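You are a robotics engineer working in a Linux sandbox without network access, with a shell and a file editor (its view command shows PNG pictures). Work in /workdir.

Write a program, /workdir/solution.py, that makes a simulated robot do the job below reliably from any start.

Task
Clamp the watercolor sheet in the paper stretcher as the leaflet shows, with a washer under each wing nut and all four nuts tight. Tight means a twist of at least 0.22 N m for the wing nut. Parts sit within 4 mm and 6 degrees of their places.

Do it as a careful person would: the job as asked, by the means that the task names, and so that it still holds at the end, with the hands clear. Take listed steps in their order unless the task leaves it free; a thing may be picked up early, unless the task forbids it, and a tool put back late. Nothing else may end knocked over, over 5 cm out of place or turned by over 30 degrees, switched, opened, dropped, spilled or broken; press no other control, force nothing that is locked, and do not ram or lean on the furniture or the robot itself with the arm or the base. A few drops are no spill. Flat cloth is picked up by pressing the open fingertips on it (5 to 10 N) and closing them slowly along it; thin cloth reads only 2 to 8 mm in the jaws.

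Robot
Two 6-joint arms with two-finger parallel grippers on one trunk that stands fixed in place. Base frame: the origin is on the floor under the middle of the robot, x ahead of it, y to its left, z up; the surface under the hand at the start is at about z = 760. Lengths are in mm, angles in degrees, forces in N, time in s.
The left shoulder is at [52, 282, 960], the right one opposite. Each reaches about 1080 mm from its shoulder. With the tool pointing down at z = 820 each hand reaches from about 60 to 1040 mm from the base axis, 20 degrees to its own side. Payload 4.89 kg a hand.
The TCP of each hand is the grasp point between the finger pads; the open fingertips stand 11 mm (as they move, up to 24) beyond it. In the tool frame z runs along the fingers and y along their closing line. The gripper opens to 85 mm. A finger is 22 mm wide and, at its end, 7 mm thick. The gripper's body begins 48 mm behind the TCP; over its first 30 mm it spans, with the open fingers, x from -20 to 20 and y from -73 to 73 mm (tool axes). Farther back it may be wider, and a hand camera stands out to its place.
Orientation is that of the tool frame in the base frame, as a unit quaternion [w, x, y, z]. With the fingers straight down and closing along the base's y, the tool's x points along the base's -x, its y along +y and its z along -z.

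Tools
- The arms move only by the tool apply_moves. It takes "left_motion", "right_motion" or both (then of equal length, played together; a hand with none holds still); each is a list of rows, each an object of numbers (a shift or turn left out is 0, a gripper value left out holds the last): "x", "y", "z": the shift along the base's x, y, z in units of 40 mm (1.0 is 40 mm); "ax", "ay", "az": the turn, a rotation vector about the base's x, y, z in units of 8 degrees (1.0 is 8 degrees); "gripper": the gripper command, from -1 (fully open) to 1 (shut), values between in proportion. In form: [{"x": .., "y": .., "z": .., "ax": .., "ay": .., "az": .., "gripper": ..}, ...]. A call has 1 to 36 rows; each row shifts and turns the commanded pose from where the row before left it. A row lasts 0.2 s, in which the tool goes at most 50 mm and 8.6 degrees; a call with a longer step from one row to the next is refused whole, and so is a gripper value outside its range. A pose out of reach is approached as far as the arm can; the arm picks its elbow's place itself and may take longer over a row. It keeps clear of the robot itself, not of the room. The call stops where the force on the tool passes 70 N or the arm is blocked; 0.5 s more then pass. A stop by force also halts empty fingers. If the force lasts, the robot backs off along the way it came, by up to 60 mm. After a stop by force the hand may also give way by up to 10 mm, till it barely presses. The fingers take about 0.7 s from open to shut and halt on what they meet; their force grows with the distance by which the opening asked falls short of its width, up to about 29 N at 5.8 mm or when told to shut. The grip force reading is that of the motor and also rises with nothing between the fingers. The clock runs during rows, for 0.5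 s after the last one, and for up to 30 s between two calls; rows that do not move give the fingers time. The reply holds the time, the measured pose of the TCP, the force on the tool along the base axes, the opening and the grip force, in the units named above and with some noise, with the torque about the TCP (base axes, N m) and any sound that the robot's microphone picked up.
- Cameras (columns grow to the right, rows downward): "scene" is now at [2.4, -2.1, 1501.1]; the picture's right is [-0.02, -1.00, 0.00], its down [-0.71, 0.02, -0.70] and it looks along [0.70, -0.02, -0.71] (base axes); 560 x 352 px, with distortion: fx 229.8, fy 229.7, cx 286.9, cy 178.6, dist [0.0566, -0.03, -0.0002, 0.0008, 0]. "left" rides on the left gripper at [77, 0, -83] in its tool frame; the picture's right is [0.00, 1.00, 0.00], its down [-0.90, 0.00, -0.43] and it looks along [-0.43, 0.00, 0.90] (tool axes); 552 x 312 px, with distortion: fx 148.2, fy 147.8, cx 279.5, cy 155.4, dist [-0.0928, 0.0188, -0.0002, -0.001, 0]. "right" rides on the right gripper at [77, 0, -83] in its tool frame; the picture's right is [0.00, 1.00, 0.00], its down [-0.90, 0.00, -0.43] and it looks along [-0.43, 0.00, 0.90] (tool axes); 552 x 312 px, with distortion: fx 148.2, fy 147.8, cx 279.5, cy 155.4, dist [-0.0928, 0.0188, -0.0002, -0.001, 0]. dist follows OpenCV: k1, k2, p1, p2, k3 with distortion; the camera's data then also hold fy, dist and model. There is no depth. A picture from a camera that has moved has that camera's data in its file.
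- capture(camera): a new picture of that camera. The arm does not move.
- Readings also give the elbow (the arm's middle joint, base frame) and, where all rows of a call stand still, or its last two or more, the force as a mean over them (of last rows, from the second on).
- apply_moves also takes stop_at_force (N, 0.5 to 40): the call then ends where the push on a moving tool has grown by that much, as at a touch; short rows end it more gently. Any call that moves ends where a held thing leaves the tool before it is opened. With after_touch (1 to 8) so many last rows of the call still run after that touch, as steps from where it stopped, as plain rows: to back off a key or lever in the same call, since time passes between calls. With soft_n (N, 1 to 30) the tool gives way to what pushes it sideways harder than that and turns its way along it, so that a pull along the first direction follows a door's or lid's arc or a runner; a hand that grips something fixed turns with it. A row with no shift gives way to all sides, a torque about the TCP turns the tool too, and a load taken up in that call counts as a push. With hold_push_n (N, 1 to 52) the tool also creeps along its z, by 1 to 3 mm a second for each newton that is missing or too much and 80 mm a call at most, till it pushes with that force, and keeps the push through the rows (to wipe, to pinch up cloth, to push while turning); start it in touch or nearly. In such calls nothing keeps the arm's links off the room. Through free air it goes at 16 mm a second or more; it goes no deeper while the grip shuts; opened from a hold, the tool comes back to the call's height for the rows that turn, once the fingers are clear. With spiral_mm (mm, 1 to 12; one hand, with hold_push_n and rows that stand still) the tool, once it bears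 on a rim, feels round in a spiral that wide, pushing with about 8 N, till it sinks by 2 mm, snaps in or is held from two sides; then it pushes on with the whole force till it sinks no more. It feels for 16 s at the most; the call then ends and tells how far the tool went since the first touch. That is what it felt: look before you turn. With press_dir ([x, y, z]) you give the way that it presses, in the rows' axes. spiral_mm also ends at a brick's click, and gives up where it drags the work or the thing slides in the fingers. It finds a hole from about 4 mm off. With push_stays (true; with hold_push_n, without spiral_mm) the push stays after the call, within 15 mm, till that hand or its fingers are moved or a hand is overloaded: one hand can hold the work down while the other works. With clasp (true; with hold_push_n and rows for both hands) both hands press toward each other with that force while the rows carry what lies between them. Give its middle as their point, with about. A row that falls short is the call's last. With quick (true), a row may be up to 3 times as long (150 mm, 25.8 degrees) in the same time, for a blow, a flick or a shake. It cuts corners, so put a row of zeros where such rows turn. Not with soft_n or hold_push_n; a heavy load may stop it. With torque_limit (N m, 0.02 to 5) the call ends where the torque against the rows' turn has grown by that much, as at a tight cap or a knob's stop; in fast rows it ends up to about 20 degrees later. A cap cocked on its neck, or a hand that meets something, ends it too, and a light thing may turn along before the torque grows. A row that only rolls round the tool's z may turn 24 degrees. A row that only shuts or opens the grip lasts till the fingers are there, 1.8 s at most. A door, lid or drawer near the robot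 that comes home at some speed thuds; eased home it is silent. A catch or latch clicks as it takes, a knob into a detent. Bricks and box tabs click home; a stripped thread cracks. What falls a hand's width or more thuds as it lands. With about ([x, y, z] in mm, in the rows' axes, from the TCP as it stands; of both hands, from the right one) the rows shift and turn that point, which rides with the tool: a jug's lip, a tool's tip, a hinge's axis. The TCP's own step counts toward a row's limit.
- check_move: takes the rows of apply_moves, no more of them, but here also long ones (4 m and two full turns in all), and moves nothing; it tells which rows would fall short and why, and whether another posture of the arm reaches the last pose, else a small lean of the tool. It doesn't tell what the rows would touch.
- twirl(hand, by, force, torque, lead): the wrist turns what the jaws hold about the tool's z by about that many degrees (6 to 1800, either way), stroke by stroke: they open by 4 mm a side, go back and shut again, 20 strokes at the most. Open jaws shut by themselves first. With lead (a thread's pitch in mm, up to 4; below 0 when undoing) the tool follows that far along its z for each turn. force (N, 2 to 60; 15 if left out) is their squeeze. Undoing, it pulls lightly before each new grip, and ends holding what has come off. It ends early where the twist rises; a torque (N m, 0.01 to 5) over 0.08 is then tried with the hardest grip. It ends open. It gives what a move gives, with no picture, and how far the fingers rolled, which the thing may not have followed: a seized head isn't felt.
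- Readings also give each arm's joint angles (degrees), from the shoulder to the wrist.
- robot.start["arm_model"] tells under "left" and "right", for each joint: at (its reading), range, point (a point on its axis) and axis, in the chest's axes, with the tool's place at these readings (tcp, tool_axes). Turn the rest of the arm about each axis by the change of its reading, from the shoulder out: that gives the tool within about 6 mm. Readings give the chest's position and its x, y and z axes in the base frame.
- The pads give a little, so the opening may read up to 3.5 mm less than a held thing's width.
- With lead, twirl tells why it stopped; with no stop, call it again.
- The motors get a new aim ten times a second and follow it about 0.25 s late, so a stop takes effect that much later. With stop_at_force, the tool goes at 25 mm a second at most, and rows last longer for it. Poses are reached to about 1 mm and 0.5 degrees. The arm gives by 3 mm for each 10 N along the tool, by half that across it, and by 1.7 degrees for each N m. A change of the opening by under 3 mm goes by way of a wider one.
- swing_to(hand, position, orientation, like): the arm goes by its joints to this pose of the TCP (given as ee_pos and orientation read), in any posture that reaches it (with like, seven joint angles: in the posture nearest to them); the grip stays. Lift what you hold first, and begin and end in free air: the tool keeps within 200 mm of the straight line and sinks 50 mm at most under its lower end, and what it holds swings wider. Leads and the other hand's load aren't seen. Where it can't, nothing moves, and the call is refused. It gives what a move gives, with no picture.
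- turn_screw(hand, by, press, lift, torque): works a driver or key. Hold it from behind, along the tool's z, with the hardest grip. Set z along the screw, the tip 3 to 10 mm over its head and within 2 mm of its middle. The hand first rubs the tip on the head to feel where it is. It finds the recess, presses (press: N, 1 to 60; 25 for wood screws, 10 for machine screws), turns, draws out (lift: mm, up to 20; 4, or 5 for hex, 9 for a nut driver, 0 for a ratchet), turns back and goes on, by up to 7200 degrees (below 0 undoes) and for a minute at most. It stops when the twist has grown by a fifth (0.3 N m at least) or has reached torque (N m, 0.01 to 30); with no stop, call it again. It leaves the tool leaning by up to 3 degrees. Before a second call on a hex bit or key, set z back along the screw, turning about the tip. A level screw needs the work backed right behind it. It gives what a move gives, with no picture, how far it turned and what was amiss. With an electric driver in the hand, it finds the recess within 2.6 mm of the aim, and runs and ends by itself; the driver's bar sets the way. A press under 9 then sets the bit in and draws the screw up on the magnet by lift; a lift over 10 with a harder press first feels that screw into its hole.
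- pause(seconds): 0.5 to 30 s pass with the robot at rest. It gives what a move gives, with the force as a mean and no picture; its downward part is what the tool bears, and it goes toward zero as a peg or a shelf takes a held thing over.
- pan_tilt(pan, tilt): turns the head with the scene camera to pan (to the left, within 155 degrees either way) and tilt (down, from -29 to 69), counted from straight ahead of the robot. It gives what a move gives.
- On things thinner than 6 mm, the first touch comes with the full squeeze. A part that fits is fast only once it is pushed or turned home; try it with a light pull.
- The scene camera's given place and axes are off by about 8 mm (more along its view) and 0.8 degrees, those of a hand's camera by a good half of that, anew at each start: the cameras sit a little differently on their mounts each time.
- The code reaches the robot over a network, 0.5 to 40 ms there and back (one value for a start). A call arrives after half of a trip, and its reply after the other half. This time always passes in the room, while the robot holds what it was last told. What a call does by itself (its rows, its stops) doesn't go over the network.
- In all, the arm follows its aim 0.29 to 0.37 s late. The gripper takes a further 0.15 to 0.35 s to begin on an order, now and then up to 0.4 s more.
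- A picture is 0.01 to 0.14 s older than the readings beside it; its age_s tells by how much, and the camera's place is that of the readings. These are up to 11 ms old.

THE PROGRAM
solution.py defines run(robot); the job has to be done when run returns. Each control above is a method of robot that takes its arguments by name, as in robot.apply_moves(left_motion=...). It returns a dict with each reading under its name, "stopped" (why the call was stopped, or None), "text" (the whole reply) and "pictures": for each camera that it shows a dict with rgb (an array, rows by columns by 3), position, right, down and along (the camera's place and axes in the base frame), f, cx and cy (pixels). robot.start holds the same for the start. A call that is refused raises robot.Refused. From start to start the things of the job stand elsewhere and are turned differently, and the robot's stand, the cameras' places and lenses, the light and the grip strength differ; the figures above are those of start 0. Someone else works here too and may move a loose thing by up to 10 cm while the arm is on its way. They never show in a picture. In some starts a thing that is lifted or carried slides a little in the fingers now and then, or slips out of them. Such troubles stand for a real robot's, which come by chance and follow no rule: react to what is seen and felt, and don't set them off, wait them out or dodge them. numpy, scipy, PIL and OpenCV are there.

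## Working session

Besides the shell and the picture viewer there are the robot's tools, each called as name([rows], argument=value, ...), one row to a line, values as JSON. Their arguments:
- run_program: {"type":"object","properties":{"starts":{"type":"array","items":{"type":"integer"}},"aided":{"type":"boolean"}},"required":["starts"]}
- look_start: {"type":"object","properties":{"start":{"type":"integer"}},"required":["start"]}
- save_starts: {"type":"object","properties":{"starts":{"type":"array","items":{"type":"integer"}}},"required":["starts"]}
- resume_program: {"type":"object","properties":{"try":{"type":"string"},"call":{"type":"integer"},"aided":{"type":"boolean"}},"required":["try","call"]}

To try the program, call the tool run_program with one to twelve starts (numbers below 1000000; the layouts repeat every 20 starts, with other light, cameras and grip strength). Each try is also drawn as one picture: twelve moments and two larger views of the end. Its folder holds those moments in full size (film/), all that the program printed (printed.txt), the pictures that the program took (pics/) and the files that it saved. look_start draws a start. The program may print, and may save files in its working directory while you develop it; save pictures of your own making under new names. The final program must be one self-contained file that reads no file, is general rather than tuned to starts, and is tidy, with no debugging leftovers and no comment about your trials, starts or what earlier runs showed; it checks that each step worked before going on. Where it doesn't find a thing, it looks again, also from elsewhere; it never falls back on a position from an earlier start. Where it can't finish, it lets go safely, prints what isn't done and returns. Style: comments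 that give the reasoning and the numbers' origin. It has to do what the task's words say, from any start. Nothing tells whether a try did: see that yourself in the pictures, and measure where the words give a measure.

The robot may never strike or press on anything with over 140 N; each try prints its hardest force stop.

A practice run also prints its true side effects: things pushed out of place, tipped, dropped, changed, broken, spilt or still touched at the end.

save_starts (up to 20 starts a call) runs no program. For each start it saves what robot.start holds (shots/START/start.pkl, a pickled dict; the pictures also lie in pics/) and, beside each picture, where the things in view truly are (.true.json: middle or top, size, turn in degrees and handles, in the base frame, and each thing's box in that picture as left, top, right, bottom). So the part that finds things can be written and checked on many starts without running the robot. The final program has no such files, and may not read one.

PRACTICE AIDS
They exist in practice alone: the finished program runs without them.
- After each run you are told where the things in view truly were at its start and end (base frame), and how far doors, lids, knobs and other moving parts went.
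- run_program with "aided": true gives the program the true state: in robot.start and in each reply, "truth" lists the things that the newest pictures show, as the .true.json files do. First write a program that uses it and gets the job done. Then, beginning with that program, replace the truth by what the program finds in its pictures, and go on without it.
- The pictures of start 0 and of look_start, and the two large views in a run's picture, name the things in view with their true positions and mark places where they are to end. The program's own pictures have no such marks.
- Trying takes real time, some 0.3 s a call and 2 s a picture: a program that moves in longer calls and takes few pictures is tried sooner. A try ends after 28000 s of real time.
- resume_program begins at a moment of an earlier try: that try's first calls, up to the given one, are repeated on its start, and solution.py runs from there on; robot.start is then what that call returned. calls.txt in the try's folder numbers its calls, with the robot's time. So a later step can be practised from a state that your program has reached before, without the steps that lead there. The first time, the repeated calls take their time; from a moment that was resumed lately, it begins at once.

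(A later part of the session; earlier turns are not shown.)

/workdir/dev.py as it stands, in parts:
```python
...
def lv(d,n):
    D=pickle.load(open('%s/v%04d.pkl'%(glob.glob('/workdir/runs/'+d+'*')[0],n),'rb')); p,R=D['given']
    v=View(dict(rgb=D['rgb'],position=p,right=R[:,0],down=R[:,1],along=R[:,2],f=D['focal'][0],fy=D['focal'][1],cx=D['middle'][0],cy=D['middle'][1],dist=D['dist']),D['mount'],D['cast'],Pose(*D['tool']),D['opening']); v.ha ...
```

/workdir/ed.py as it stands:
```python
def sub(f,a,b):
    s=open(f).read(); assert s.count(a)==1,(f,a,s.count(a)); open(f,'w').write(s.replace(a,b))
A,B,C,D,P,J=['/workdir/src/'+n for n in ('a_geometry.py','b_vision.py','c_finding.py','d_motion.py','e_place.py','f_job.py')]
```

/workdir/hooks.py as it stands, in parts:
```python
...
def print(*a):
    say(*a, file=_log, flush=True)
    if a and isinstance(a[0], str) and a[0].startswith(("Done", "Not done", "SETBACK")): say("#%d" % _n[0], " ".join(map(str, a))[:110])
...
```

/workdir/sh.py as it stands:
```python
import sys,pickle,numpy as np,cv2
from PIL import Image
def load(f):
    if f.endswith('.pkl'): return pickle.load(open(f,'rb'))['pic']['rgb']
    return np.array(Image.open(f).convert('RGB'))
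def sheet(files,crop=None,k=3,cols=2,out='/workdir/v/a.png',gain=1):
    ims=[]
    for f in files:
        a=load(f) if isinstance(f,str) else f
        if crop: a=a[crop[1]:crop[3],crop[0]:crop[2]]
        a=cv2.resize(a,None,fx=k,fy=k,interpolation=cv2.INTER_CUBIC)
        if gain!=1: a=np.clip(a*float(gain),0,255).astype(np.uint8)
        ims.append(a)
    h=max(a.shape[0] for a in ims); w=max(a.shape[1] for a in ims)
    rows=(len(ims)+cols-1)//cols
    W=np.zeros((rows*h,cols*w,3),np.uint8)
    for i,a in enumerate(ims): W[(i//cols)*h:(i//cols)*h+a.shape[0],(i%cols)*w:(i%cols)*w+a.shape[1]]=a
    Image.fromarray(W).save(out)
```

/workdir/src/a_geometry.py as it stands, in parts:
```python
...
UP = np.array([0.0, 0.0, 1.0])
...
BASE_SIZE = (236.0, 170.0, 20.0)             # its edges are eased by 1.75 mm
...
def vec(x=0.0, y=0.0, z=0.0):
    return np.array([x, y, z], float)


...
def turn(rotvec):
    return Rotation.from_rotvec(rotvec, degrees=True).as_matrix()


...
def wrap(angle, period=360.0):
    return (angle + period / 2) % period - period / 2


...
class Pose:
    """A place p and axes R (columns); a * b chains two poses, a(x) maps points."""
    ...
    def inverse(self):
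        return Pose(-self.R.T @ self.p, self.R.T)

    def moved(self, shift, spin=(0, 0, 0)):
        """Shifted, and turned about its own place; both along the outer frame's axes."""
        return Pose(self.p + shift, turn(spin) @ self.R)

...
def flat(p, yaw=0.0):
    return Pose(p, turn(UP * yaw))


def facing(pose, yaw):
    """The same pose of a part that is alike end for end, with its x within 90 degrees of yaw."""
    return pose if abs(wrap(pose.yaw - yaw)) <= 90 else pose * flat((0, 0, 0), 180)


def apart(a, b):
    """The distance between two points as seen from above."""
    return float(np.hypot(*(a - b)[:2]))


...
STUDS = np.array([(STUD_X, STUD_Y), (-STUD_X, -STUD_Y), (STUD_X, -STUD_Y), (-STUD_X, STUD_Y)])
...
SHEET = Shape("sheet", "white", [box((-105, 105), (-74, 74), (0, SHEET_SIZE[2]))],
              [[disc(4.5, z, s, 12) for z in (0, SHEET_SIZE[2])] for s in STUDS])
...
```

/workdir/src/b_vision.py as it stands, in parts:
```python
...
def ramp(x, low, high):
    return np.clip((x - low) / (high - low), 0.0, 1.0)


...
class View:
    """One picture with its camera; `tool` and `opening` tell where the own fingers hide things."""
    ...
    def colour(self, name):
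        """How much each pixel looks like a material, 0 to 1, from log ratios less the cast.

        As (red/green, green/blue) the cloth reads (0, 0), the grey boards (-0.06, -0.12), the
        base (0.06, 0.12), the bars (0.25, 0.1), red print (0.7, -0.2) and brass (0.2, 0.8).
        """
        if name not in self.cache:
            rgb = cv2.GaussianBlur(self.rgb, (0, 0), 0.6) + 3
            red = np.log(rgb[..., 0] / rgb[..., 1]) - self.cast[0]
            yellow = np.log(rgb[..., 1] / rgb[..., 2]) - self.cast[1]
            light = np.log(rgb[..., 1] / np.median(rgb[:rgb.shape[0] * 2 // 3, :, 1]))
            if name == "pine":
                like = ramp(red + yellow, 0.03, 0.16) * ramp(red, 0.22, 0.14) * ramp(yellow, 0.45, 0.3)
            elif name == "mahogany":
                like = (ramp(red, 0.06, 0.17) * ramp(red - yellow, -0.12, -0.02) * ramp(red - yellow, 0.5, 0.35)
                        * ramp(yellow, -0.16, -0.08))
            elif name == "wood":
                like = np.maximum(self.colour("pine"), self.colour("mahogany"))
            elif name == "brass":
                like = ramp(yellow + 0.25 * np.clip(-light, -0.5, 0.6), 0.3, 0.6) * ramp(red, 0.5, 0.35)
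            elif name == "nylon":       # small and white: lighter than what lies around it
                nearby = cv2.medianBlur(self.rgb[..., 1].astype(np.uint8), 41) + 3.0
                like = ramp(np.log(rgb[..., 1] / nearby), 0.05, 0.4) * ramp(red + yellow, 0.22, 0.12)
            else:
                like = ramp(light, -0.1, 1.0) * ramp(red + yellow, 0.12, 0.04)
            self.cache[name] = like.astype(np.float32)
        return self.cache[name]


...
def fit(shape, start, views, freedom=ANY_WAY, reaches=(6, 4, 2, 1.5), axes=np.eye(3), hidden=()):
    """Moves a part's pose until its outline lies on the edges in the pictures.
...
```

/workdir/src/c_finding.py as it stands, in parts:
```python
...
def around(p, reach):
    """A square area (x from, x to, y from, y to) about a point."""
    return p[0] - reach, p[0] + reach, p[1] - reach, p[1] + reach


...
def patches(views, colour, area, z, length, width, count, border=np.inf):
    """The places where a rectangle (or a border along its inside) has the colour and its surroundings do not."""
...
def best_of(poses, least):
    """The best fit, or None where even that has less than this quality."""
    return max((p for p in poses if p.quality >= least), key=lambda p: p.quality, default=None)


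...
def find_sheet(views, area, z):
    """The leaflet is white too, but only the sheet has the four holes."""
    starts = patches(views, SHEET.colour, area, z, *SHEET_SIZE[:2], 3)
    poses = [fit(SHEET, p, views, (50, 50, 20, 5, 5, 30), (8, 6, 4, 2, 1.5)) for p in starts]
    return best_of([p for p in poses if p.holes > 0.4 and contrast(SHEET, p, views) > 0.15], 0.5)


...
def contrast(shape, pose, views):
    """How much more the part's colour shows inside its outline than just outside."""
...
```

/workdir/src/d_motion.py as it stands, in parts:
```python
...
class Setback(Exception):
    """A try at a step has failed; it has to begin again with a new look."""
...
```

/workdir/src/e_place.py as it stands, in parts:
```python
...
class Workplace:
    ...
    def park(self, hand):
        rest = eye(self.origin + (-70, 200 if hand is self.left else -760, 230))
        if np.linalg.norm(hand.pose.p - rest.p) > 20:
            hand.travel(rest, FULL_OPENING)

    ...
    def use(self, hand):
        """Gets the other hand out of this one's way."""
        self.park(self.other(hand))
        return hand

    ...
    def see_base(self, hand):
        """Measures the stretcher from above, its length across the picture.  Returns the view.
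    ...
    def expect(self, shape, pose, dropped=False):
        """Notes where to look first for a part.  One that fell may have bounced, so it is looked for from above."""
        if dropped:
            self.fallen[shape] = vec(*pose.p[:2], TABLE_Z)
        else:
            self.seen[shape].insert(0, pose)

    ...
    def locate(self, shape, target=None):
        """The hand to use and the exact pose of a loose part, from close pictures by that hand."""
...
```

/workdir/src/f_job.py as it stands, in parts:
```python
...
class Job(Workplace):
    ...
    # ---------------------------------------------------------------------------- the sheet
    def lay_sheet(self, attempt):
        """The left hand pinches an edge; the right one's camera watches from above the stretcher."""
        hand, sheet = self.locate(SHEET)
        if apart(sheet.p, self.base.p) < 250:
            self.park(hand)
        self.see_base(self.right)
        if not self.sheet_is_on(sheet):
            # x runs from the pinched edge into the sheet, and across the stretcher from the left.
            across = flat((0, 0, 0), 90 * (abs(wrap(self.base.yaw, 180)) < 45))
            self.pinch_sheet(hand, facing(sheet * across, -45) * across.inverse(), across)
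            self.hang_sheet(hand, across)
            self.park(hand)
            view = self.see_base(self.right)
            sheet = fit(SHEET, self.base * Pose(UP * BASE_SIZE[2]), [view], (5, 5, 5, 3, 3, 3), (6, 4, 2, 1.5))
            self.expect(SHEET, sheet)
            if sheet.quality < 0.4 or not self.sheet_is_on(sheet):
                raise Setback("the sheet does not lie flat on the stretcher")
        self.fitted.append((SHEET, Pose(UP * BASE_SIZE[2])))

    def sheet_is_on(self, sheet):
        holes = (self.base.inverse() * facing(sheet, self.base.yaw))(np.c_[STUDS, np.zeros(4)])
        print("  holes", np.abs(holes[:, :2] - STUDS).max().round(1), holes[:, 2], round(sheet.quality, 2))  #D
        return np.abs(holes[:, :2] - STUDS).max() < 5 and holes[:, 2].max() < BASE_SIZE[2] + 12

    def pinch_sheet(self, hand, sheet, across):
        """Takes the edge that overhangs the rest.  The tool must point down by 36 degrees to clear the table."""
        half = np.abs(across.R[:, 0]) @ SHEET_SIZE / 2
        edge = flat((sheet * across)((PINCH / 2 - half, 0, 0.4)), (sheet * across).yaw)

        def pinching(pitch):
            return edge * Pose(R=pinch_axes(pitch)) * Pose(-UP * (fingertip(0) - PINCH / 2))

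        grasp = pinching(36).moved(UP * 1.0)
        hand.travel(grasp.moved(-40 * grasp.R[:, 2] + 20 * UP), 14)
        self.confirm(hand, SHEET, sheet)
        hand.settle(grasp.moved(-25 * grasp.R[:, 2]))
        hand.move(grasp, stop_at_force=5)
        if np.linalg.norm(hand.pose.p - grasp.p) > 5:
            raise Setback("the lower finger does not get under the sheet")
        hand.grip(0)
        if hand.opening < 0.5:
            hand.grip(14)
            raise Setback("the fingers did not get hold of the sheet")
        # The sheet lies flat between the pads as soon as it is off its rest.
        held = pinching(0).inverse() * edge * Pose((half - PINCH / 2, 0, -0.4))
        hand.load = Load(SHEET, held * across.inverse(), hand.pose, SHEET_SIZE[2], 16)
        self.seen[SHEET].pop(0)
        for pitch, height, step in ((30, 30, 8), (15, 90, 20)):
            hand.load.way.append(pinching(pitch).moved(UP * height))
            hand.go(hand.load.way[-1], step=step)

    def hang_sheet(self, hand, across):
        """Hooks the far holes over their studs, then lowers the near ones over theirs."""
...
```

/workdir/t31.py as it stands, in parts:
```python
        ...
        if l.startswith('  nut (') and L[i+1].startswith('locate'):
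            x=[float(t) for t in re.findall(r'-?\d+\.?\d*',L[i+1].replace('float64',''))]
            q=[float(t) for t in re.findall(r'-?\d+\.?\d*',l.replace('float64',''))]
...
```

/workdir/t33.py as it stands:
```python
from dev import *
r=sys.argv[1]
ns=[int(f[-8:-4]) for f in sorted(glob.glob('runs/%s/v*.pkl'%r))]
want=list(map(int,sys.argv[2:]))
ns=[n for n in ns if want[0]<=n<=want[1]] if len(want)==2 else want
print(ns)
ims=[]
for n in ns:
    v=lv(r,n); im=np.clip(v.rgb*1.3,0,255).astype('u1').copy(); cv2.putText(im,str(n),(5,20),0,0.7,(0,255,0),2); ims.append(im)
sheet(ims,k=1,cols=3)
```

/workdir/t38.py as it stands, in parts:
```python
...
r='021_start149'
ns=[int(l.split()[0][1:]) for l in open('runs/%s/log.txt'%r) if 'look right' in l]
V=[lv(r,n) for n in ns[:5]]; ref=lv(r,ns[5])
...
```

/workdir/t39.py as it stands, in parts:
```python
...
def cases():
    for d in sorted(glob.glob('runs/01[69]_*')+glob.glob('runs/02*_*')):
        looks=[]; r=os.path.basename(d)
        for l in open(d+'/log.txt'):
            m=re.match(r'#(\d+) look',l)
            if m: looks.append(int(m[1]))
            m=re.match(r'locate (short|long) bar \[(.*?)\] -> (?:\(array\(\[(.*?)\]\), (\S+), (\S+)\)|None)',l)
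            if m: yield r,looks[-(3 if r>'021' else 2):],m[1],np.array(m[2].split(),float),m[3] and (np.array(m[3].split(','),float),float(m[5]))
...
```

View /workdir/v/a.png

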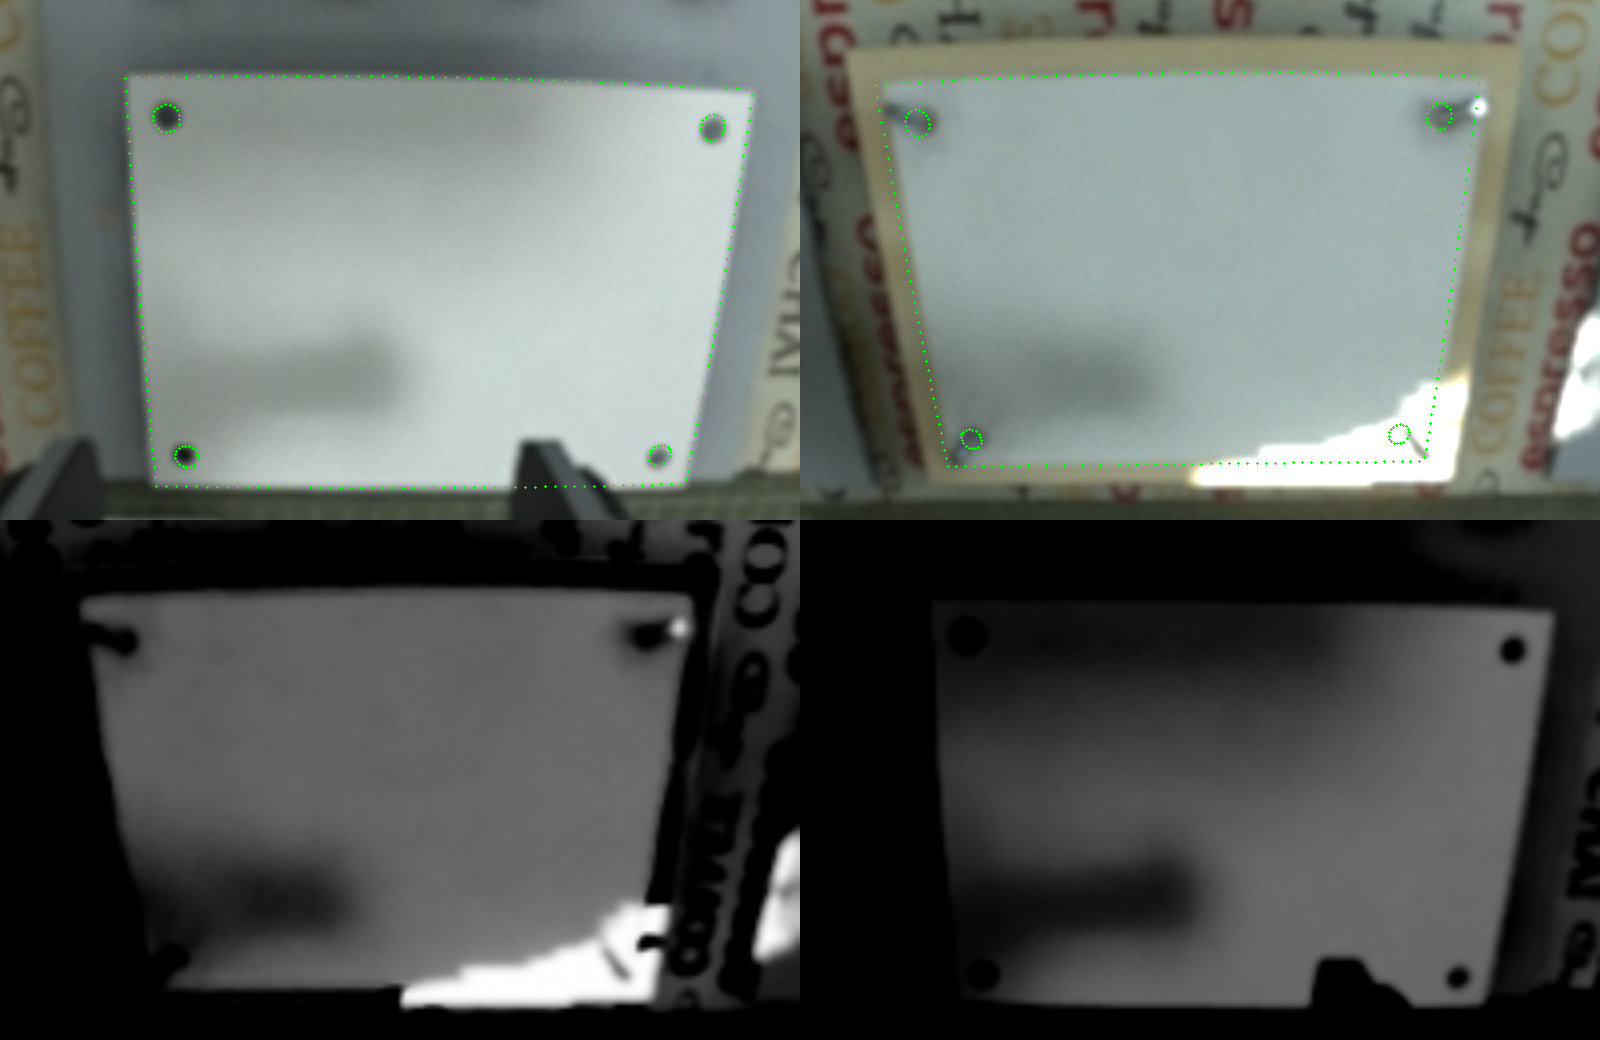

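```bash
cd /workdir && ls runs | wc -l; ls shots | wc -l; ls runs/*/v*.pkl | cut -d/ -f2 | sort | uniq -c | awk '{printf "%s:%s ",$2,$1}'; echo; grep -n -B3 -A1 "holes" runs/019_start101/log.txt | cut -c1-150 | head -40; cat sm.sh
```

```text
79
20
009_start40:11 009_start47:19 009_start50:19 009_start55:19 010_start40:1 010_start42:58 010_start47:58 010_start55:58 011_start60:57 011_start69:100 011_start70:157 011_start74:55 014_start11:25 014_start7:25 015_start11:20 015_start7:19 016_start60:117 016_start69:111 016_start70:121 016_start74:136 019_start101:98 019_start102:129 019_start103:103 019_start104:137 019_start105:98 019_start106:153 019_start108:105 019_start112:99 019_start113:111 019_start115:88 019_start116:132 019_start117:157 020_start120:109 020_start126:94 020_start127:106 020_start129:91 020_start130:109 020_start131:104 020_start133:150 020_start134:42 020_start136:151 020_start137:107 020_start138:111 020_start139:148 021_start140:88 021_start147:60 021_start149:84 021_start150:58 021_start151:61 021_start158:70 022_start160:44 022_start167:44 022_start170:51 022_start171:46 022_start175:44 022_start178:45 023_start180:65 023_start187:61 023_start189:56 023_start190:26 023_start194:112 023_start199:37 
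32-#21 t42 r n11 [788.9  50.9 938.3] yaw -0.1 lean 0.4 F [ 0.6  0.6 -0.4] T [-0.02 -0.04  0.  ] w 85.1   
33-#22 look right
34-  base fits [(array([753.32,  50.74]), 90.18, 0.71), (array([753.32,  50.75]), 90.18, 0.7)]
35:  holes 306.3 [22.21 25.06 23.71 23.55] 0.69
36-#23 t44 l n8 [771.4 499.3 841.1] yaw -2.8 lean 53.9 F [0.5 0.2 0. ] T [-0.01  0.    0.  ] w 14.3   
--
52-#36 t61 l n6 [758.1 158.3 840.8] yaw -0.6 lean 74.0 F [-0.3 -0.9 -0.4] T [ 0.    0.   -0.04] w 1.5 {'stop_at_force': 3}  
53-#37 look right
54-  sheet 0.86 0.78 [ 2.59  0.84 48.98] [-0.02 15.9  -0.11]
55:  far holes [91.08  0.66 23.79] 0.6835727982884237
56-#38 t64 l n10 [756.5 159.9 821.6] yaw -0.3 lean 57.0 F [-0.3 -0.3  0.1] T [-0.31 -0.09  0.01] w 5.8   
--
58-  sheet 0.87 0.75 [ 2.38 -0.46 36.48] [-0.06  9.1   0.04]
59-#40 t66 l n3 [756.5 161.3 821.5] yaw -0.3 lean 56.1 F [-0.2 -0.5  1.7] T [-0.29 -0.03  0.01] w 5.8 {'stop_at_force': 6}  
60-#41 t68 l n10 [756.8 164.4 803.2] yaw -0.4 lean 56.2 F [ 0.6 -2.6  0.3] T [-0.31 -0.04 -0.05] w 7.2 {'stop_at_force': 5}  
61:  near holes [-88.46  -0.51  51.03] [-0.03 -0.    0.  ] -1.1149290249228443
62-#42 t70 l n1 [756.7 165.5 803.9] yaw -0.4 lean 56.0 F [-0.6 -0.4  3.2] T [-0.04  0.01 -0.01] w 15.9   
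--
66-#46 t76 r n1 [791.1  50.3 936.8] yaw -0.1 lean 0.3 F [0.4 0.2 0.2] T [0.01 0.   0.01] w 85.1   
67-#47 look right
68-  base fits [(array([753.47,  49.92]), 90.13, 0.79), (array([753.47,  49.94]), 90.15, 0.78)]
69:  holes 0.9 [20.2  18.96 18.97 20.19] 0.75
70-== a short bar
#!/bin/bash
# summary of a run: sm.sh 016_start60 [from] [to]
awk -v a=${2:-0} -v b=${3:-99999} '/^#[0-9]/{n=substr($1,2)+0; next} n>=a&&n<=b{print "#" n, $0}' runs/$1*/log.txt | grep -vE "base fits|hover base|^#[0-9]+ (left|right|base) |  bar |  washer " | sed -E 's/np.float64//g; s/array//g; s/([0-9]\.[0-9]{2})[0-9]+/\1/g; s/ +/ /g; s/\[ /[/g; s/ \]/]/g' | cut -c1-${4:-130}
```

```bash
cd /workdir && cat > t42.py <<'EOF'
from dev import *
import re
from multiprocessing import Pool
_col=View.colour
MODE=[0]
def colour(self,name):
    if name!='white' or MODE[0]==0: return _col(self,name)
    if name not in self.cache:
        rgb = cv2.GaussianBlur(self.rgb, (0, 0), 0.6) + 3
        red = np.log(rgb[..., 0] / rgb[..., 1]) - self.cast[0]
        yellow = np.log(rgb[..., 1] / rgb[..., 2]) - self.cast[1]
        light = np.log(rgb[..., 1] / np.median(rgb[:rgb.shape[0] * 2 // 3, :, 1]))
        if MODE[0]==1: like=1.45*ramp(light,-0.6,1.0)*ramp(red+yellow,0.12,0.04)
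        if MODE[0]==2: like=ramp(light,-0.6,0.6)*ramp(red+yellow,0.12,0.04)
        self.cache[name]=like.astype('f4')
    return self.cache[name]
View.colour=colour
def parse(r):
    n=0; looks=[]; out={}; base=None
    for l in open('runs/%s/log.txt'%r):
        m=re.match(r'#(\d+) look',l)
        if m: looks.append(int(m[1]))
        if l.startswith('locate sheet') and 'loc' not in out:
            out['loc']=(looks[-2:],np.array(re.findall(r'-?\d+\.?\d*',l)[:3],float))
        if l.startswith('  base fits'):
            base=np.array(re.findall(r'-?\d+\.?\d*',l.replace('float64',''))[:3],float)
        if l.startswith('  holes') and float(l.split()[1])<20 and 'on' not in out: out['on']=(looks[-1],base)
        if l.startswith('  holes') and float(l.split()[1])>100 and 'off' not in out: out['off']=(looks[-1],base)
        if l.startswith('== a short'): break
    return out
def work(r):
    o=parse(r); s=r[:3]+'_'+r[9:].ljust(4)
    for mode in (0,1,2):
        MODE[0]=mode; s+=' |'
        if 'loc' in o:
            ns,g=o['loc']; views=[lv(r,n) for n in ns]
            ps=[fit(SHEET,p,views,(50,50,20,5,5,30),(8,6,4,2,1.5)) for p in patches(views,'white',around(g,260),g[2],210,148,3)]
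            good=[p for p in ps if apart(p.p,g)<20]; bad=[p for p in ps if apart(p.p,g)>=20]
            q=best_of(good,0); b=best_of(bad,0)
            s+=' q%.2f h%.2f c%.2f'%(q.quality,q.holes,contrast(SHEET,q,views)) if q else ' NONE            '
            s+=' b%.2f/%.2f'%(b.quality,b.holes) if b else ' '*11
        for k in ('on','off'):
            if k in o:
                n,b=o[k]; v=lv(r,n); st=flat((b[0],b[1],780),b[2])
                f=fit(SHEET,st,[v],(1.5,1.5,0,0,0,1),(3,2,1.5))
                s+=' %s %.2f'%(k,f.quality)
                if k=='on': s+='/%.2f'%fit(SHEET,st,[v],(5,5,5,3,3,3),(6,4,2,1.5)).quality
    return s
runs=[d.split('/')[1] for d in sorted(glob.glob('runs/*/log.txt')) if int(d[5:8])>=16 and glob.glob(d[:-7]+'v*.pkl')]
with Pool(2) as P:
    for s in P.imap(work,runs): print(s,flush=True)
EOF
time python3 t42.py
```

```text
016_60   | q0.72 h0.74 c0.27 b0.18/0.05 on 0.77/0.77 off 0.01 | q0.99 h1.00 c0.50 b0.21/0.04 on 0.89/0.90 off 0.03 | q0.99 h1.00 c0.46 b0.21/0.04 on 0.88/0.89 off 0.03
016_69   | q0.80 h0.79 c0.31 b0.29/0.46 on 0.60/0.59 off 0.03 | q0.96 h0.96 c0.48 b0.23/0.00 on 0.86/0.86 off 0.06 | q0.95 h0.96 c0.44 b0.22/0.00 on 0.85/0.85 off 0.05
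016_70   | q0.79 h0.80 c0.30 b0.20/0.11 on 0.65/0.65 off 0.00 | q0.99 h1.00 c0.49 b0.21/0.01 on 0.88/0.89 off 0.04 | q0.98 h1.00 c0.45 b0.21/0.02 on 0.87/0.88 off 0.04
016_74   | q0.85 h0.84 c0.33            on 0.78/0.78 off 0.01 | q0.98 h0.99 c0.49 b0.26/0.06 on 0.87/0.86 off 0.04 | q0.97 h0.99 c0.45 b0.26/0.06 on 0.85/0.85 off 0.03
019_101  | q0.69 h0.65 c0.31            on 0.75/0.75 off 0.01 | q0.83 h0.80 c0.48 b0.24/0.16 on 0.82/0.82 off 0.04 | q0.82 h0.80 c0.44 b0.23/0.16 on 0.81/0.81 off 0.04
019_102  | q0.61 h0.64 c0.24            on 0.80/0.80 off 0.02 | q0.98 h1.00 c0.48 b0.23/0.00 on 0.87/0.87 off 0.03 | q0.98 h1.00 c0.44 b0.22/0.00 on 0.86/0.86 off 0.03
019_103  | q0.80 h0.82 c0.30 b0.38/0.29 on 0.72/0.73 off 0.02 | q1.00 h1.00 c0.51 b0.29/0.05 on 0.90/0.90 off 0.04 | q0.99 h1.00 c0.47 b0.27/0.06 on 0.89/0.90 off 0.04
019_104  | q0.72 h0.75 c0.26            on 0.74/0.74 off 0.02 | q0.99 h0.99 c0.49 b0.19/0.01 on 0.89/0.90 off 0.04 | q0.98 h0.99 c0.45 b0.17/0.01 on 0.88/0.89 off 0.04
019_105  | q0.88 h0.87 c0.33            on 0.71/0.72 off 0.02 | q0.98 h0.98 c0.50 b0.31/0.21 on 0.85/0.87 off 0.04 | q0.98 h0.98 c0.46 b0.31/0.21 on 0.84/0.86 off 0.04
019_106  | q0.66 h0.57 c0.29            on 0.63/0.64 off 0.02 | q0.89 h0.79 c0.45 b0.24/0.00 on 0.86/0.87 off 0.05 | q0.87 h0.79 c0.41 b0.23/0.00 on 0.84/0.85 off 0.04
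019_108  | q0.64 h0.61 c0.27            on 0.69/0.69 off 0.01 | q0.89 h0.81 c0.45 b0.22/0.00 on 0.89/0.89 off 0.03 | q0.87 h0.80 c0.42 b0.20/0.00 on 0.88/0.88 off 0.02
019_112  | q0.67 h0.61 c0.29 b0.33/0.25 on 0.75/0.75 off 0.02 | q0.91 h0.81 c0.48 b0.48/0.06 on 0.85/0.85 off 0.04 | q0.89 h0.80 c0.44 b0.46/0.05 on 0.85/0.85 off 0.04
019_113  | q0.68 h0.69 c0.25            on 0.74/0.77 off 0.01 | q0.99 h0.99 c0.49 b0.23/0.16 on 0.82/0.86 off 0.03 | q0.98 h0.99 c0.45 b0.22/0.17 on 0.82/0.85 off 0.03
019_115  | q0.79 h0.79 c0.28 b0.30/0.42 on 0.62/0.62 off 0.00 | q0.99 h1.00 c0.49 b0.25/0.00 on 0.87/0.88 off 0.04 | q0.99 h1.00 c0.46 b0.25/0.00 on 0.86/0.86 off 0.04
019_116  | q0.72 h0.76 c0.26            on 0.70/0.69 off 0.01 | q0.97 h1.00 c0.48 b0.23/0.00 on 0.85/0.84 off 0.03 | q0.96 h1.00 c0.44 b0.21/0.00 on 0.84/0.83 off 0.03
019_117  | q0.49 h0.45 c0.23            on 0.74/0.75 off 0.01 | q0.89 h0.79 c0.43 b0.08/0.13 on 0.85/0.85 off 0.03 | q0.86 h0.79 c0.39 b0.07/0.13 on 0.84/0.84 off 0.03
020_120  | q0.77 h0.77 c0.29 b0.19/0.10 on 0.72/0.72 off 0.01 | q0.99 h1.00 c0.49 b0.07/0.08 on 0.87/0.87 off 0.04 | q0.99 h1.00 c0.45 b0.06/0.07 on 0.85/0.86 off 0.04
020_126  | q0.83 h0.82 c0.31            on 0.64/0.64 off 0.02 | q0.99 h1.00 c0.50 b0.28/0.25 on 0.88/0.88 off 0.03 | q0.98 h1.00 c0.46 b0.28/0.25 on 0.87/0.86 off 0.02
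020_127  | q0.80 h0.81 c0.27            on 0.69/0.69 off 0.01 | q0.99 h0.99 c0.48 b0.19/0.07 on 0.86/0.86 off 0.04 | q0.98 h0.99 c0.44 b0.19/0.06 on 0.86/0.85 off 0.04
020_129  | q0.66 h0.68 c0.22            on 0.68/0.68 off 0.01 | q0.97 h1.00 c0.45 b0.22/0.19 on 0.86/0.86 off 0.02 | q0.97 h1.00 c0.41 b0.21/0.19 on 0.85/0.85 off 0.02
020_130  | q0.65 h0.66 c0.26            on 0.72/0.73 off 0.01 | q0.97 h0.95 c0.48 b0.32/0.37 on 0.90/0.90 off 0.06 | q0.95 h0.95 c0.44 b0.30/0.34 on 0.89/0.89 off 0.06
020_131  | q0.74 h0.75 c0.27            on 0.65/0.64 off 0.01 | q0.42 h0.20 c0.38 b0.20/0.00 on 0.89/0.89 off 0.02 | q0.48 h0.32 c0.38 b0.20/0.00 on 0.88/0.88 off 0.03
020_133  | q0.52 h0.55 c0.20            on 0.71/0.74 off 0.09 | q0.97 h0.99 c0.45 b0.18/0.03 on 0.76/0.79 off 0.12 | q0.96 h0.99 c0.41 b0.19/0.06 on 0.76/0.79 off 0.14
020_134  | q0.78 h0.80 c0.30 b0.20/0.10 on 0.68/0.68 off 0.01 | q0.98 h1.00 c0.49 b0.24/0.00 on 0.83/0.83 off 0.04 | q0.98 h1.00 c0.45 b0.23/0.00 on 0.82/0.82 off 0.04
020_136  | q0.84 h0.84 c0.31            on 0.68/0.68 off 0.01 | q0.99 h1.00 c0.51 b0.24/0.10 on 0.87/0.87 off 0.04 | q0.99 h1.00 c0.47 b0.24/0.09 on 0.86/0.86 off 0.03
020_137  | q0.80 h0.79 c0.29            on 0.68/0.68 off 0.02 | q0.98 h0.99 c0.50 b0.21/0.00 on 0.87/0.86 off 0.03 | q0.98 h0.99 c0.46 b0.19/0.00 on 0.85/0.85 off 0.02
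020_138  | q0.68 h0.71 c0.26            on 0.74/0.75 off 0.01 | q0.98 h1.00 c0.48 b0.53/0.00 on 0.84/0.85 off 0.03 | q0.96 h1.00 c0.44 b0.53/0.00 on 0.83/0.84 off 0.03
020_139  | q0.92 h0.93 c0.33            on 0.66/0.65 off 0.01 | q0.99 h1.00 c0.50 b0.32/0.11 on 0.89/0.88 off 0.05 | q0.98 h1.00 c0.46 b0.31/0.12 on 0.87/0.87 off 0.04
021_140  | q0.76 h0.73 c0.32 b0.20/0.11 on 0.65/0.67 off 0.01 | q0.92 h0.90 c0.50 b0.32/0.37 on 0.86/0.88 off 0.05 | q0.91 h0.90 c0.46 b0.35/0.52 on 0.85/0.87 off 0.04
021_147  | q0.74 h0.71 c0.26            on 0.71/0.71 off 0.01 | q0.98 h0.99 c0.45 b0.19/0.04 on 0.90/0.89 off 0.03 | q0.97 h0.99 c0.41 b0.20/0.11 on 0.89/0.88 off 0.03
021_149  | q0.76 h0.70 c0.31            on 0.62/0.61 off 0.02 | q0.93 h0.85 c0.48 b0.25/0.09 on 0.89/0.89 off 0.06 | q0.92 h0.85 c0.44 b0.23/0.07 on 0.88/0.88 off 0.05
021_150  | q0.66 h0.67 c0.25            on 0.80/0.80 off 0.01 | q0.99 h1.00 c0.49 b0.39/0.62 on 0.88/0.88 off 0.05 | q0.99 h1.00 c0.45 b0.39/0.61 on 0.87/0.87 off 0.05
021_151  | q0.86 h0.85 c0.31 b0.20/0.12 on 0.62/0.61 off 0.01 | q0.99 h1.00 c0.49 b0.25/0.00 on 0.91/0.90 off 0.03 | q0.99 h1.00 c0.45 b0.24/0.00 on 0.90/0.89 off 0.03
021_158  | q0.57 h0.64 c0.21            on 0.79/0.79 off 0.01 | q0.97 h1.00 c0.45 b0.24/0.28 on 0.90/0.89 off 0.03 | q0.96 h1.00 c0.41 b0.24/0.27 on 0.89/0.88 off 0.03
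022_160  | q0.77 h0.76 c0.30 b0.30/0.39 on 0.70/0.70 off 0.01 | q0.99 h1.00 c0.50 b0.21/0.05 on 0.85/0.85 off 0.04 | q0.99 h1.00 c0.46 b0.20/0.05 on 0.84/0.84 off 0.04
022_167  | q0.54 h0.55 c0.19            on 0.75/0.75 off 0.01 | q0.83 h0.78 c0.38 b0.19/0.08 on 0.89/0.89 off 0.04 | q0.81 h0.77 c0.35 b0.19/0.08 on 0.88/0.89 off 0.03
022_170  | q0.55 h0.52 c0.23            on 0.81/0.81 off 0.01 | q0.93 h0.87 c0.46            on 0.86/0.86 off 0.05 | q0.91 h0.87 c0.42            on 0.86/0.85 off 0.05
022_171  | q0.76 h0.76 c0.28            on 0.68/0.68 off 0.02 | q0.99 h1.00 c0.49 b0.23/0.10 on 0.86/0.86 off 0.05 | q0.99 h1.00 c0.45 b0.22/0.08 on 0.85/0.85 off 0.05
022_175  | q0.72 h0.70 c0.27            on 0.44/0.44 off 0.02 | q0.97 h0.96 c0.46 b0.24/0.00 on 0.83/0.83 off 0.04 | q0.96 h0.96 c0.43 b0.23/0.00 on 0.81/0.81 off 0.05
022_178  | q0.79 h0.80 c0.31 b0.39/0.28 on 0.68/0.72 off 0.01 | q0.97 h0.99 c0.50 b0.52/0.00 on 0.83/0.87 off 0.04 | q0.95 h0.99 c0.46 b0.22/0.00 on 0.82/0.86 off 0.04
023_180  | q0.67 h0.61 c0.29            on 0.72/0.70 off 0.01 | q0.94 h0.87 c0.48 b0.08/0.09 on 0.86/0.86 off 0.03 | q0.93 h0.87 c0.45 b0.08/0.09 on 0.85/0.84 off 0.02
023_187  | q0.85 h0.83 c0.32 b0.44/0.31 on 0.63/0.62 off 0.01 | q0.99 h0.99 c0.49 b0.19/0.07 on 0.87/0.87 off 0.06 | q0.97 h0.99 c0.45 b0.18/0.07 on 0.86/0.86 off 0.04
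023_189  | q0.77 h0.78 c0.28            on 0.57/0.57 off 0.00 | q0.98 h1.00 c0.48 b0.18/0.09 on 0.84/0.84 off 0.04 | q0.97 h1.00 c0.44 b0.17/0.09 on 0.82/0.82 off 0.04
023_190  | q0.47 h0.48 c0.20            | q0.92 h0.87 c0.45 b0.46/0.35 | q0.90 h0.87 c0.41 b0.45/0.35
023_194  | q0.63 h0.54 c0.28            on 0.64/0.65 off 0.02 | q0.92 h0.79 c0.47 b0.25/0.16 on 0.76/0.76 off 0.06 | q0.90 h0.80 c0.43 b0.25/0.16 on 0.75/0.75 off 0.06
023_199  | q0.74 h0.76 c0.26            on 0.46/0.42 off 0.04 | q0.99 h0.99 c0.46 b0.27/0.11 on 0.68/0.69 off 0.05 | q0.98 h0.99 c0.42 b0.27/0.10 on 0.66/0.67 off 0.05
real	1m41.786s
user	2m30.069s
sys	0m1.047s
```

```bash
cd /workdir && cat > t43.py <<'EOF'
from dev import *
import re
from multiprocessing import Pool
_col=View.colour
MODE=[(-0.1,1.0)]
def colour(self,name):
    if name!='white': return _col(self,name)
    if name not in self.cache:
        rgb = cv2.GaussianBlur(self.rgb, (0, 0), 0.6) + 3
        red = np.log(rgb[..., 0] / rgb[..., 1]) - self.cast[0]
        yellow = np.log(rgb[..., 1] / rgb[..., 2]) - self.cast[1]
        light = np.log(rgb[..., 1] / np.median(rgb[:rgb.shape[0] * 2 // 3, :, 1]))
        self.cache[name]=(ramp(light,*MODE[0])*ramp(red+yellow,0.12,0.04)).astype('f4')
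    return self.cache[name]
View.colour=colour
MODES=[(-0.1,1.0),(-0.35,0.8),(-0.6,0.7)]
num=lambda l:np.array(re.findall(r'-?\d+\.?\d*',l.replace('float64','')),float)
def work(r):
    looks=[]; hang=[]; base=None; loc=None
    for l in open('runs/%s/log.txt'%r):
        m=re.match(r'#(\d+) look',l)
        if m: looks.append(int(m[1]))
        if l.startswith('locate sheet') and loc is None: loc=(looks[-2:],num(l)[:3])
        if l.startswith('  base fits'): b=num(l)[:3]; base=flat((b[0],b[1],760),b[2])
        if l.startswith('  sheet '): hang.append((looks[-1],base,num(l)))
        if l.startswith('== a short'): break
    rng=np.random.default_rng(1); res=[]; locs=[]
    for mode in MODES:
        MODE[0]=mode; ns,g=loc; views=[lv(r,n) for n in ns]
        ps=[fit(SHEET,p,views,(50,50,20,5,5,30),(8,6,4,2,1.5)) for p in patches(views,'white',around(g,260),g[2],210,148,3)]
        q=best_of([p for p in ps if apart(p.p,g)<20],0); locs.append(q.quality if q else 0)
    for n,b,x in hang:
        across=flat((0,0,0),90*(abs(wrap(b.yaw,180))<45)); bb=facing(b*across,-90)
        true=Pose(bb(x[2:5]),bb.R@turn(x[5:8])@across.R.T)
        st=[true.moved(true.R@vec(*rng.normal(0,s,2)),true.R[:,2]*rng.normal(0,s*0.6)) for s in (1,3,5)]
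        row=[]
        for mode in MODES:
            MODE[0]=mode; v=lv(r,n)
            ps=[fit(SHEET,p,[v],(6,6,1.5,0.5,0.7,4),(10,6,4,2,1.5),p.R) for p in st]
            row.append([(p.quality,np.linalg.norm((p(np.c_[STUDS,np.zeros(4)])-true(np.c_[STUDS,np.zeros(4)]))[:,:2],axis=1).max(),*(bb.R.T@(p.p-true.p))) for p in ps])
        res.append(row)
    return r,locs,np.array(res)
runs=[d.split('/')[1] for d in sorted(glob.glob('runs/*/log.txt')) if int(d[5:8])>=19 and glob.glob(d[:-7]+'v*.pkl')]
with Pool(2) as P: out=P.map(work,runs)
pickle.dump(out,open('t43.pkl','wb'))
L=np.array([o[1] for o in out]); print('locate min',np.sort(L,0)[:4].T)
A=np.concatenate([o[2] for o in out if len(o[2])]); print(A.shape)
for m,mode in enumerate(MODES):
    for k in range(3):
        a=A[:,m,k]; ok=a[:,1]<2
        print(mode,k,'q pct',np.percentile(a[ok,0],[1,10,50]),'miss',(~ok).sum(),'q of misses max %.2f'%(a[~ok,0].max() if (~ok).any() else 0),'err',np.percentile(a[ok,1],[50,90]),'bias',a[ok,2:].mean(0))
EOF
time python3 t43.py
```

```text
locate min [[0.47 0.49 0.52 0.54]
 [0.78 0.81 0.82 0.83]
 [0.46 0.77 0.81 0.83]]
(173, 3, 3, 5)
(-0.1, 1.0) 0 q pct [0.51 0.58 0.73] miss 0 q of misses max 0.00 err [0.05 0.12] bias [0.01 0.01 0.02]
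(-0.1, 1.0) 1 q pct [0.51 0.58 0.73] miss 0 q of misses max 0.00 err [0.05 0.12] bias [0.01 0.01 0.02]
(-0.1, 1.0) 2 q pct [0.49 0.57 0.73] miss 1 q of misses max 0.43 err [0.07 0.14] bias [0.   0.01 0.03]
(-0.35, 0.8) 0 q pct [0.6  0.68 0.78] miss 0 q of misses max 0.00 err [0.06 0.14] bias [0.03 0.   0.03]
(-0.35, 0.8) 1 q pct [0.6  0.68 0.78] miss 0 q of misses max 0.00 err [0.06 0.14] bias [ 0.03 -0.    0.03]
(-0.35, 0.8) 2 q pct [0.6  0.68 0.79] miss 6 q of misses max 0.50 err [0.07 0.15] bias [0.03 0.   0.03]
(-0.6, 0.7) 0 q pct [0.57 0.65 0.77] miss 0 q of misses max 0.00 err [0.07 0.15] bias [0.03 0.   0.04]
(-0.6, 0.7) 1 q pct [0.57 0.65 0.77] miss 0 q of misses max 0.00 err [0.07 0.15] bias [0.03 0.   0.03]
(-0.6, 0.7) 2 q pct [0.57 0.65 0.77] miss 7 q of misses max 0.57 err [0.08 0.16] bias [0.03 0.   0.04]
real	2m35.758s
user	3m55.860s
sys	0m1.273s
```

```bash
cd /workdir && python3 - <<'EOF'
from ed import *
sub(B, '''            else:
                like = ramp(light, -0.1, 1.0) *''', '''            else:                       # paper: in the hand's shadow it is no lighter than most of the room
                like = ramp(light, -0.35, 0.8) *''')
sub(C, '''    """The leaflet is white too, but only the sheet has the four holes."""''', '''    """The leaflet is white too, but only the sheet has this very size and the four holes."""''')
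sub(C, '''    return best_of([p for p in poses if p.holes > 0.4 and contrast(SHEET, p, views) > 0.15], 0.5)''',
 '''    return best_of([p for p in poses if (p.holes > 0.4 or p.quality > 0.7) and contrast(SHEET, p, views) > 0.15], 0.5)''')
old = open(J).read()
a, b = old.index("    def lay_sheet("), old.index("    def pinch_sheet(")
new = '''    def lay_sheet(self, attempt):
        """The left hand pinches an edge; the right one's camera watches from above the stretcher."""
        if not (attempt and self.sheet_is_on()):
            hand, sheet = self.locate(SHEET)
            if apart(sheet.p, self.base.p) < 250:
                self.park(hand)
            self.see_base(self.right)
            # x runs from the pinched edge into the sheet, and across the stretcher from the left.
            across = flat((0, 0, 0), 90 * (abs(wrap(self.base.yaw, 180)) < 45))
            self.pinch_sheet(hand, facing(sheet * across, -45) * across.inverse(), across)
            self.hang_sheet(hand, across)
            if not self.sheet_is_on():
                raise Setback("the sheet does not lie flat on the stretcher")
        self.fitted.append((SHEET, Pose(UP * BASE_SIZE[2])))

    def sheet_is_on(self):
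        """Whether all four holes are well down their studs.  It lies flat unless that fits clearly worse."""
        view = self.see_base(self.use(self.right))
        lying, free = (fit(SHEET, self.base * Pose(UP * BASE_SIZE[2]), [view], freedom)
                       for freedom in ((2, 2, 0, 0, 0, 1), (5, 5, 5, 3, 3, 3)))
        sheet = lying if lying.quality > free.quality - 0.1 else free
        holes = (self.base.inverse() * sheet)(np.c_[STUDS, np.zeros(4)])
        print("  holes", np.abs(holes[:, :2] - STUDS).max().round(1), holes[:, 2], round(lying.quality, 2), round(free.quality, 2))  #D
        if sheet.quality < 0.35:
            return False
        self.expect(SHEET, sheet)
        return np.abs(holes[:, :2] - STUDS).max() < 5 and holes[:, 2].max() < BASE_SIZE[2] + 12

'''
open(J, "w").write(old[:a] + new + old[b:])
EOF
./sm.sh 023_start194 170 600 150; grep -n "STOP\|stopped" runs/023_start194/log.txt | cut -c1-260 | tail -5
```

```text
#175 held 0.76 [-0.83 1.36 0.19] [0. -0.54 0.13]
#179 DEPTH short bar 6.54 off [-0.34 -0.16]
#181 SEATED 0.46 [2.1 1.1 0.8]
#183 push [-6.3 0.23 0.] [0.3 -0.3 0.2]
#187 CHECK short bar 0.8 [0.87 0.68 0.] True
#187 == a long bar
#195 locate long bar [758.61 -183.7 781.04] -> (([757.35, -183.16, 782.95]), 89.8, 4.0)
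#197 take long bar [-0.39 -0.6 -1.15] 0.72
#204 SETBACK forced roll long bar 50 [730. -33. 865.] -60
#208 SETBACK slipped
#211 CHECK long bar 0.08 [2.09 -0.7 0.] False
#220 locate long bar [810.94 -170.77 788.05] -> (([814.75, -183.31, 783.42]), -90.1, 0.0)
#222 take long bar [-0.11 -1.47 -0.94] 0.79
#230 held 0.78 [-1.53 -0.21 0.25] [-0. -2. 0.03]
#233 DEPTH long bar 1.34 off [-0.16 -0.39]
#234 SPIRAL 9.74 [0.57 -1.15]
#236 SEATED 9.26 [-0.6 -0.4 0.9]
#238 SEATED 9.26 [1.3 -0.2 0.7]
#240 SEATED 9.36 [0.2 0.3 1.5]
#242 SEATED 9.16 [-0.8 -3.5 0.3]
#251 held 0.88 [0.01 0.25 0.24] [-0. -1.3 0.11]
#254 DEPTH long bar 2.7 off [-0.31 -0.21]
#255 SPIRAL 11.3 [1.14 0.59]
#257 SEATED 7.9 [1.3 1. 1.2]
#259 push [0.45 9.19 -0.4] [0.1 0.3 0.4]
#263 CHECK long bar 0.41 [-0.32 5.92 0.] True
#267 LAP [1. 1. 1.] 5.52
#272 push [7.87 -2.97 0.9] [-0.6 0.5 -0.7]
#274 push [-7.14 19.06 -0.5] [1.5 -0.4 -0.8]
#279 LAP [1. 1. 1.] 5.62
#284 push [7.27 -3.06 0.2] [0.8 0.2 -0.4]
#286 push [-6.74 18.16 -0.1] [1.2 -0.7 -0.5]
#292 LAP [1. 1. 1.] 5.92
#297 push [7.57 -3.07 1.] [1.1 -1.2 0.4]
#299 push [-6.34 18.56 0.1] [0.5 -0.5 0.6]
#305 LAP [1. 1. 1.] 5.62
#309 LAP [-1. 1. 1.] 5.72
#315 push [-3.91 -0.97 0.2] [-0.1 0.4 1.]
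#317 push [7.38 21.34 -0.4] [0.1 -0.5 0.7]
#322 LAP [-1. 1. 1.] 4.92
#327 push [-12.74 -4.79 0.3] [-0.1 -0.9 0.]
#329 push [7.68 21.03 0.3] [0.1 0.2 -0.2]
#334 LAP [-1. 1. 1.] 5.52
#342 push [-12.64 -4.89 -0.1] [-0.1 0.6 0.3]
#344 push [7.48 21.24 -0.2] [-0.1 -0.1 -0.4]
#349 LAP [-1. 1. 1.] 5.52
#349 SETBACK the long bar is not in its place
#353 CHECK long bar 0.1 [2.64 0.38 0.] False
#361 locate long bar [814.64 -183.78 782.93] -> None
#375 locate long bar [661.71 97.12 782.41] -> None
#383 locate long bar [622.94 55.05 775.27] -> (([623.56, 55.99, 777.88]), -35.9, 12.3)
#386 take long bar [-0.24 0. -0.2] 0.53
#387 SETBACK the right hand was stopped: stopped in row 3 (right hand): the force on the tool changed by as much as was asked; the commanded pose now 
#397 SETBACK the stretcher was not found
#405 SETBACK the stretcher was not found
#413 SETBACK the stretcher was not found
#421 SETBACK the stretcher was not found
#429 SETBACK the stretcher was not found
#433 CHECK long bar 0.11 [2.48 1.27 0.] False
#441 locate long bar [623.56 55.99 777.88] -> (([623.56, 55.67, 778.09]), -35.7, 10.9)
#444 take long bar [-0.29 -0.08 -0.32] 0.48
#452 held 0.5 [-0.62 0.38 -0.27] [0.01 0.84 -0.17]
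#457 held 0.58 [0.13 -0.02 0.03] [-0. -0.5 0.05]
#461 DEPTH long bar 0.34 off [-0.1 -0.48]
#462 SPIRAL 1.24 [-0.26 -0.92]
#471 held 0.57 [0.56 0.05 0.11] [-0. -1.15 0.01]
#474 DEPTH long bar 0.21 off [0.07 -0.21]
#475 SPIRAL 0.51 [-0.16 1.76]
#484 held 0.54 [-0.38 -0.24 0.] [0. 0.27 0.03]
#487 DEPTH long bar -0.05 off [0.44 -0.3]
#488 SPIRAL 0.95 [-2.61 -0.03]
#492 SETBACK the long bar does not go down its stud
#500 CHECK long bar 0.09 [0.39 -1.51 0.] False
#508 locate long bar [624.51 56.1 781.57] -> (([624.39, 56.7 , 782.7]), -35.4, 11.9)
#510 take long bar [0.9 -0.91 -0.67] 0.66
#517 held 0.48 [1.8 0.02 0.13] [-0. -1.54 -0.28]
#521 DEPTH long bar -0.36 off [-0.43 -0.1]
#522 SPIRAL 0.14 [-1.28 0.63]
#531 held 0.57 [-1.08 0.7 0.37] [0. -1.57 0.22]
#535 DEPTH long bar -0.61 off [-0.33 0.22]
#536 SPIRAL -0.81 [-1.47 -0.03]
#545 held 0.57 [0.09 -0.27 -0.02] [-0. -0.37 0.07]
#549 DEPTH long bar -1.04 off [-0.17 0.19]
#550 SPIRAL -0.64 [-1.67 -3.05]
#554 SETBACK the long bar does not go down its stud
#560 Not done: a long bar and what follows (the long bar does not go down its stud).
650:#495 t888 r n7 [625.6  52.7 802.7] yaw -35.4 lean 11.6 F [-0.6  0.3  1.9] T [-0.1  -0.18 -0.04] w 25.8 {'stop_at_force': 5} stopped in row 7 (right hand): the force on the tool changed by as much as was asked; the commanded  
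682:#521 t926 r n8 [685.5  83.8 828.5] yaw -91.1 lean 1.6 F [-1.1  0.1  0.4] T [-0.03 -0.02  0.03] w 26.5 {'stop_at_force': 4} stopped in row 7 (right hand): the force on the tool changed by as much as was asked; the commanded  
684:#522 t934 r n3 [684.4  84.3 828. ] yaw -91.7 lean 1.8 F [0.1 0.8 1. ] T [-0.03  0.01  0.03] w 26.0 {'hold_push_n': 5, 'spiral_mm': 4, 'press_dir': [0, 0, -1]} stopped in row 3 (right hand): it sank and bears again, or is held from two sides; the commanded 
701:#535 t954 r n8 [684.3  83.6 829.1] yaw -91.1 lean 3.0 F [0.1 0.4 1.9] T [-0.13  0.03  0.01] w 26.0 {'stop_at_force': 4} stopped in row 6 (right hand): the force on the tool changed by as much as was asked; the commanded  
720:#549 t991 r n8 [685.3  83.5 829.5] yaw -90.6 lean 3.2 F [-0.3  0.6  0.8] T [-0.09 -0.04  0.01] w 26.0 {'stop_at_force': 4} stopped in row 5 (right hand): the force on the tool changed by as much as was asked; the commanded  
```

```bash
cd /workdir && python3 t33.py 023_start194 211 224 230 263 353 383 395 397 433
```

```text
[211, 224, 230, 263, 353, 383, 395, 397, 433]Traceback (most recent call last):
  File "/workdir/t33.py", line 9, in <module>
    v=lv(r,n); im=np.clip(v.rgb*1.3,0,255).astype('u1').copy(); cv2.putText(im,str(n),(5,20),0,0.7,(0,255,0),2); ims.append(im)
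  File "/workdir/dev.py", line 33, in lv
    D=pickle.load(open('%s/v%04d.pkl'%(glob.glob('/workdir/runs/'+d+'*')[0],n),'rb')); p,R=D['given']
                  ~~~~^^^^^^^^^^^^^^^^^^^^^^^^^^^^^^^^^^^^^^^^^^^^^^^^^^^^^^^^^^^^^^
FileNotFoundError: [Errno 2] No such file or directory: '/workdir/runs/023_start194/v0224.pkl'
```

```bash
cd /workdir && python3 t33.py 023_start194 211 230 263 353 383 391 395 397 433
```

```text
[211, 230, 263, 353, 383, 391, 395, 397, 433]
```

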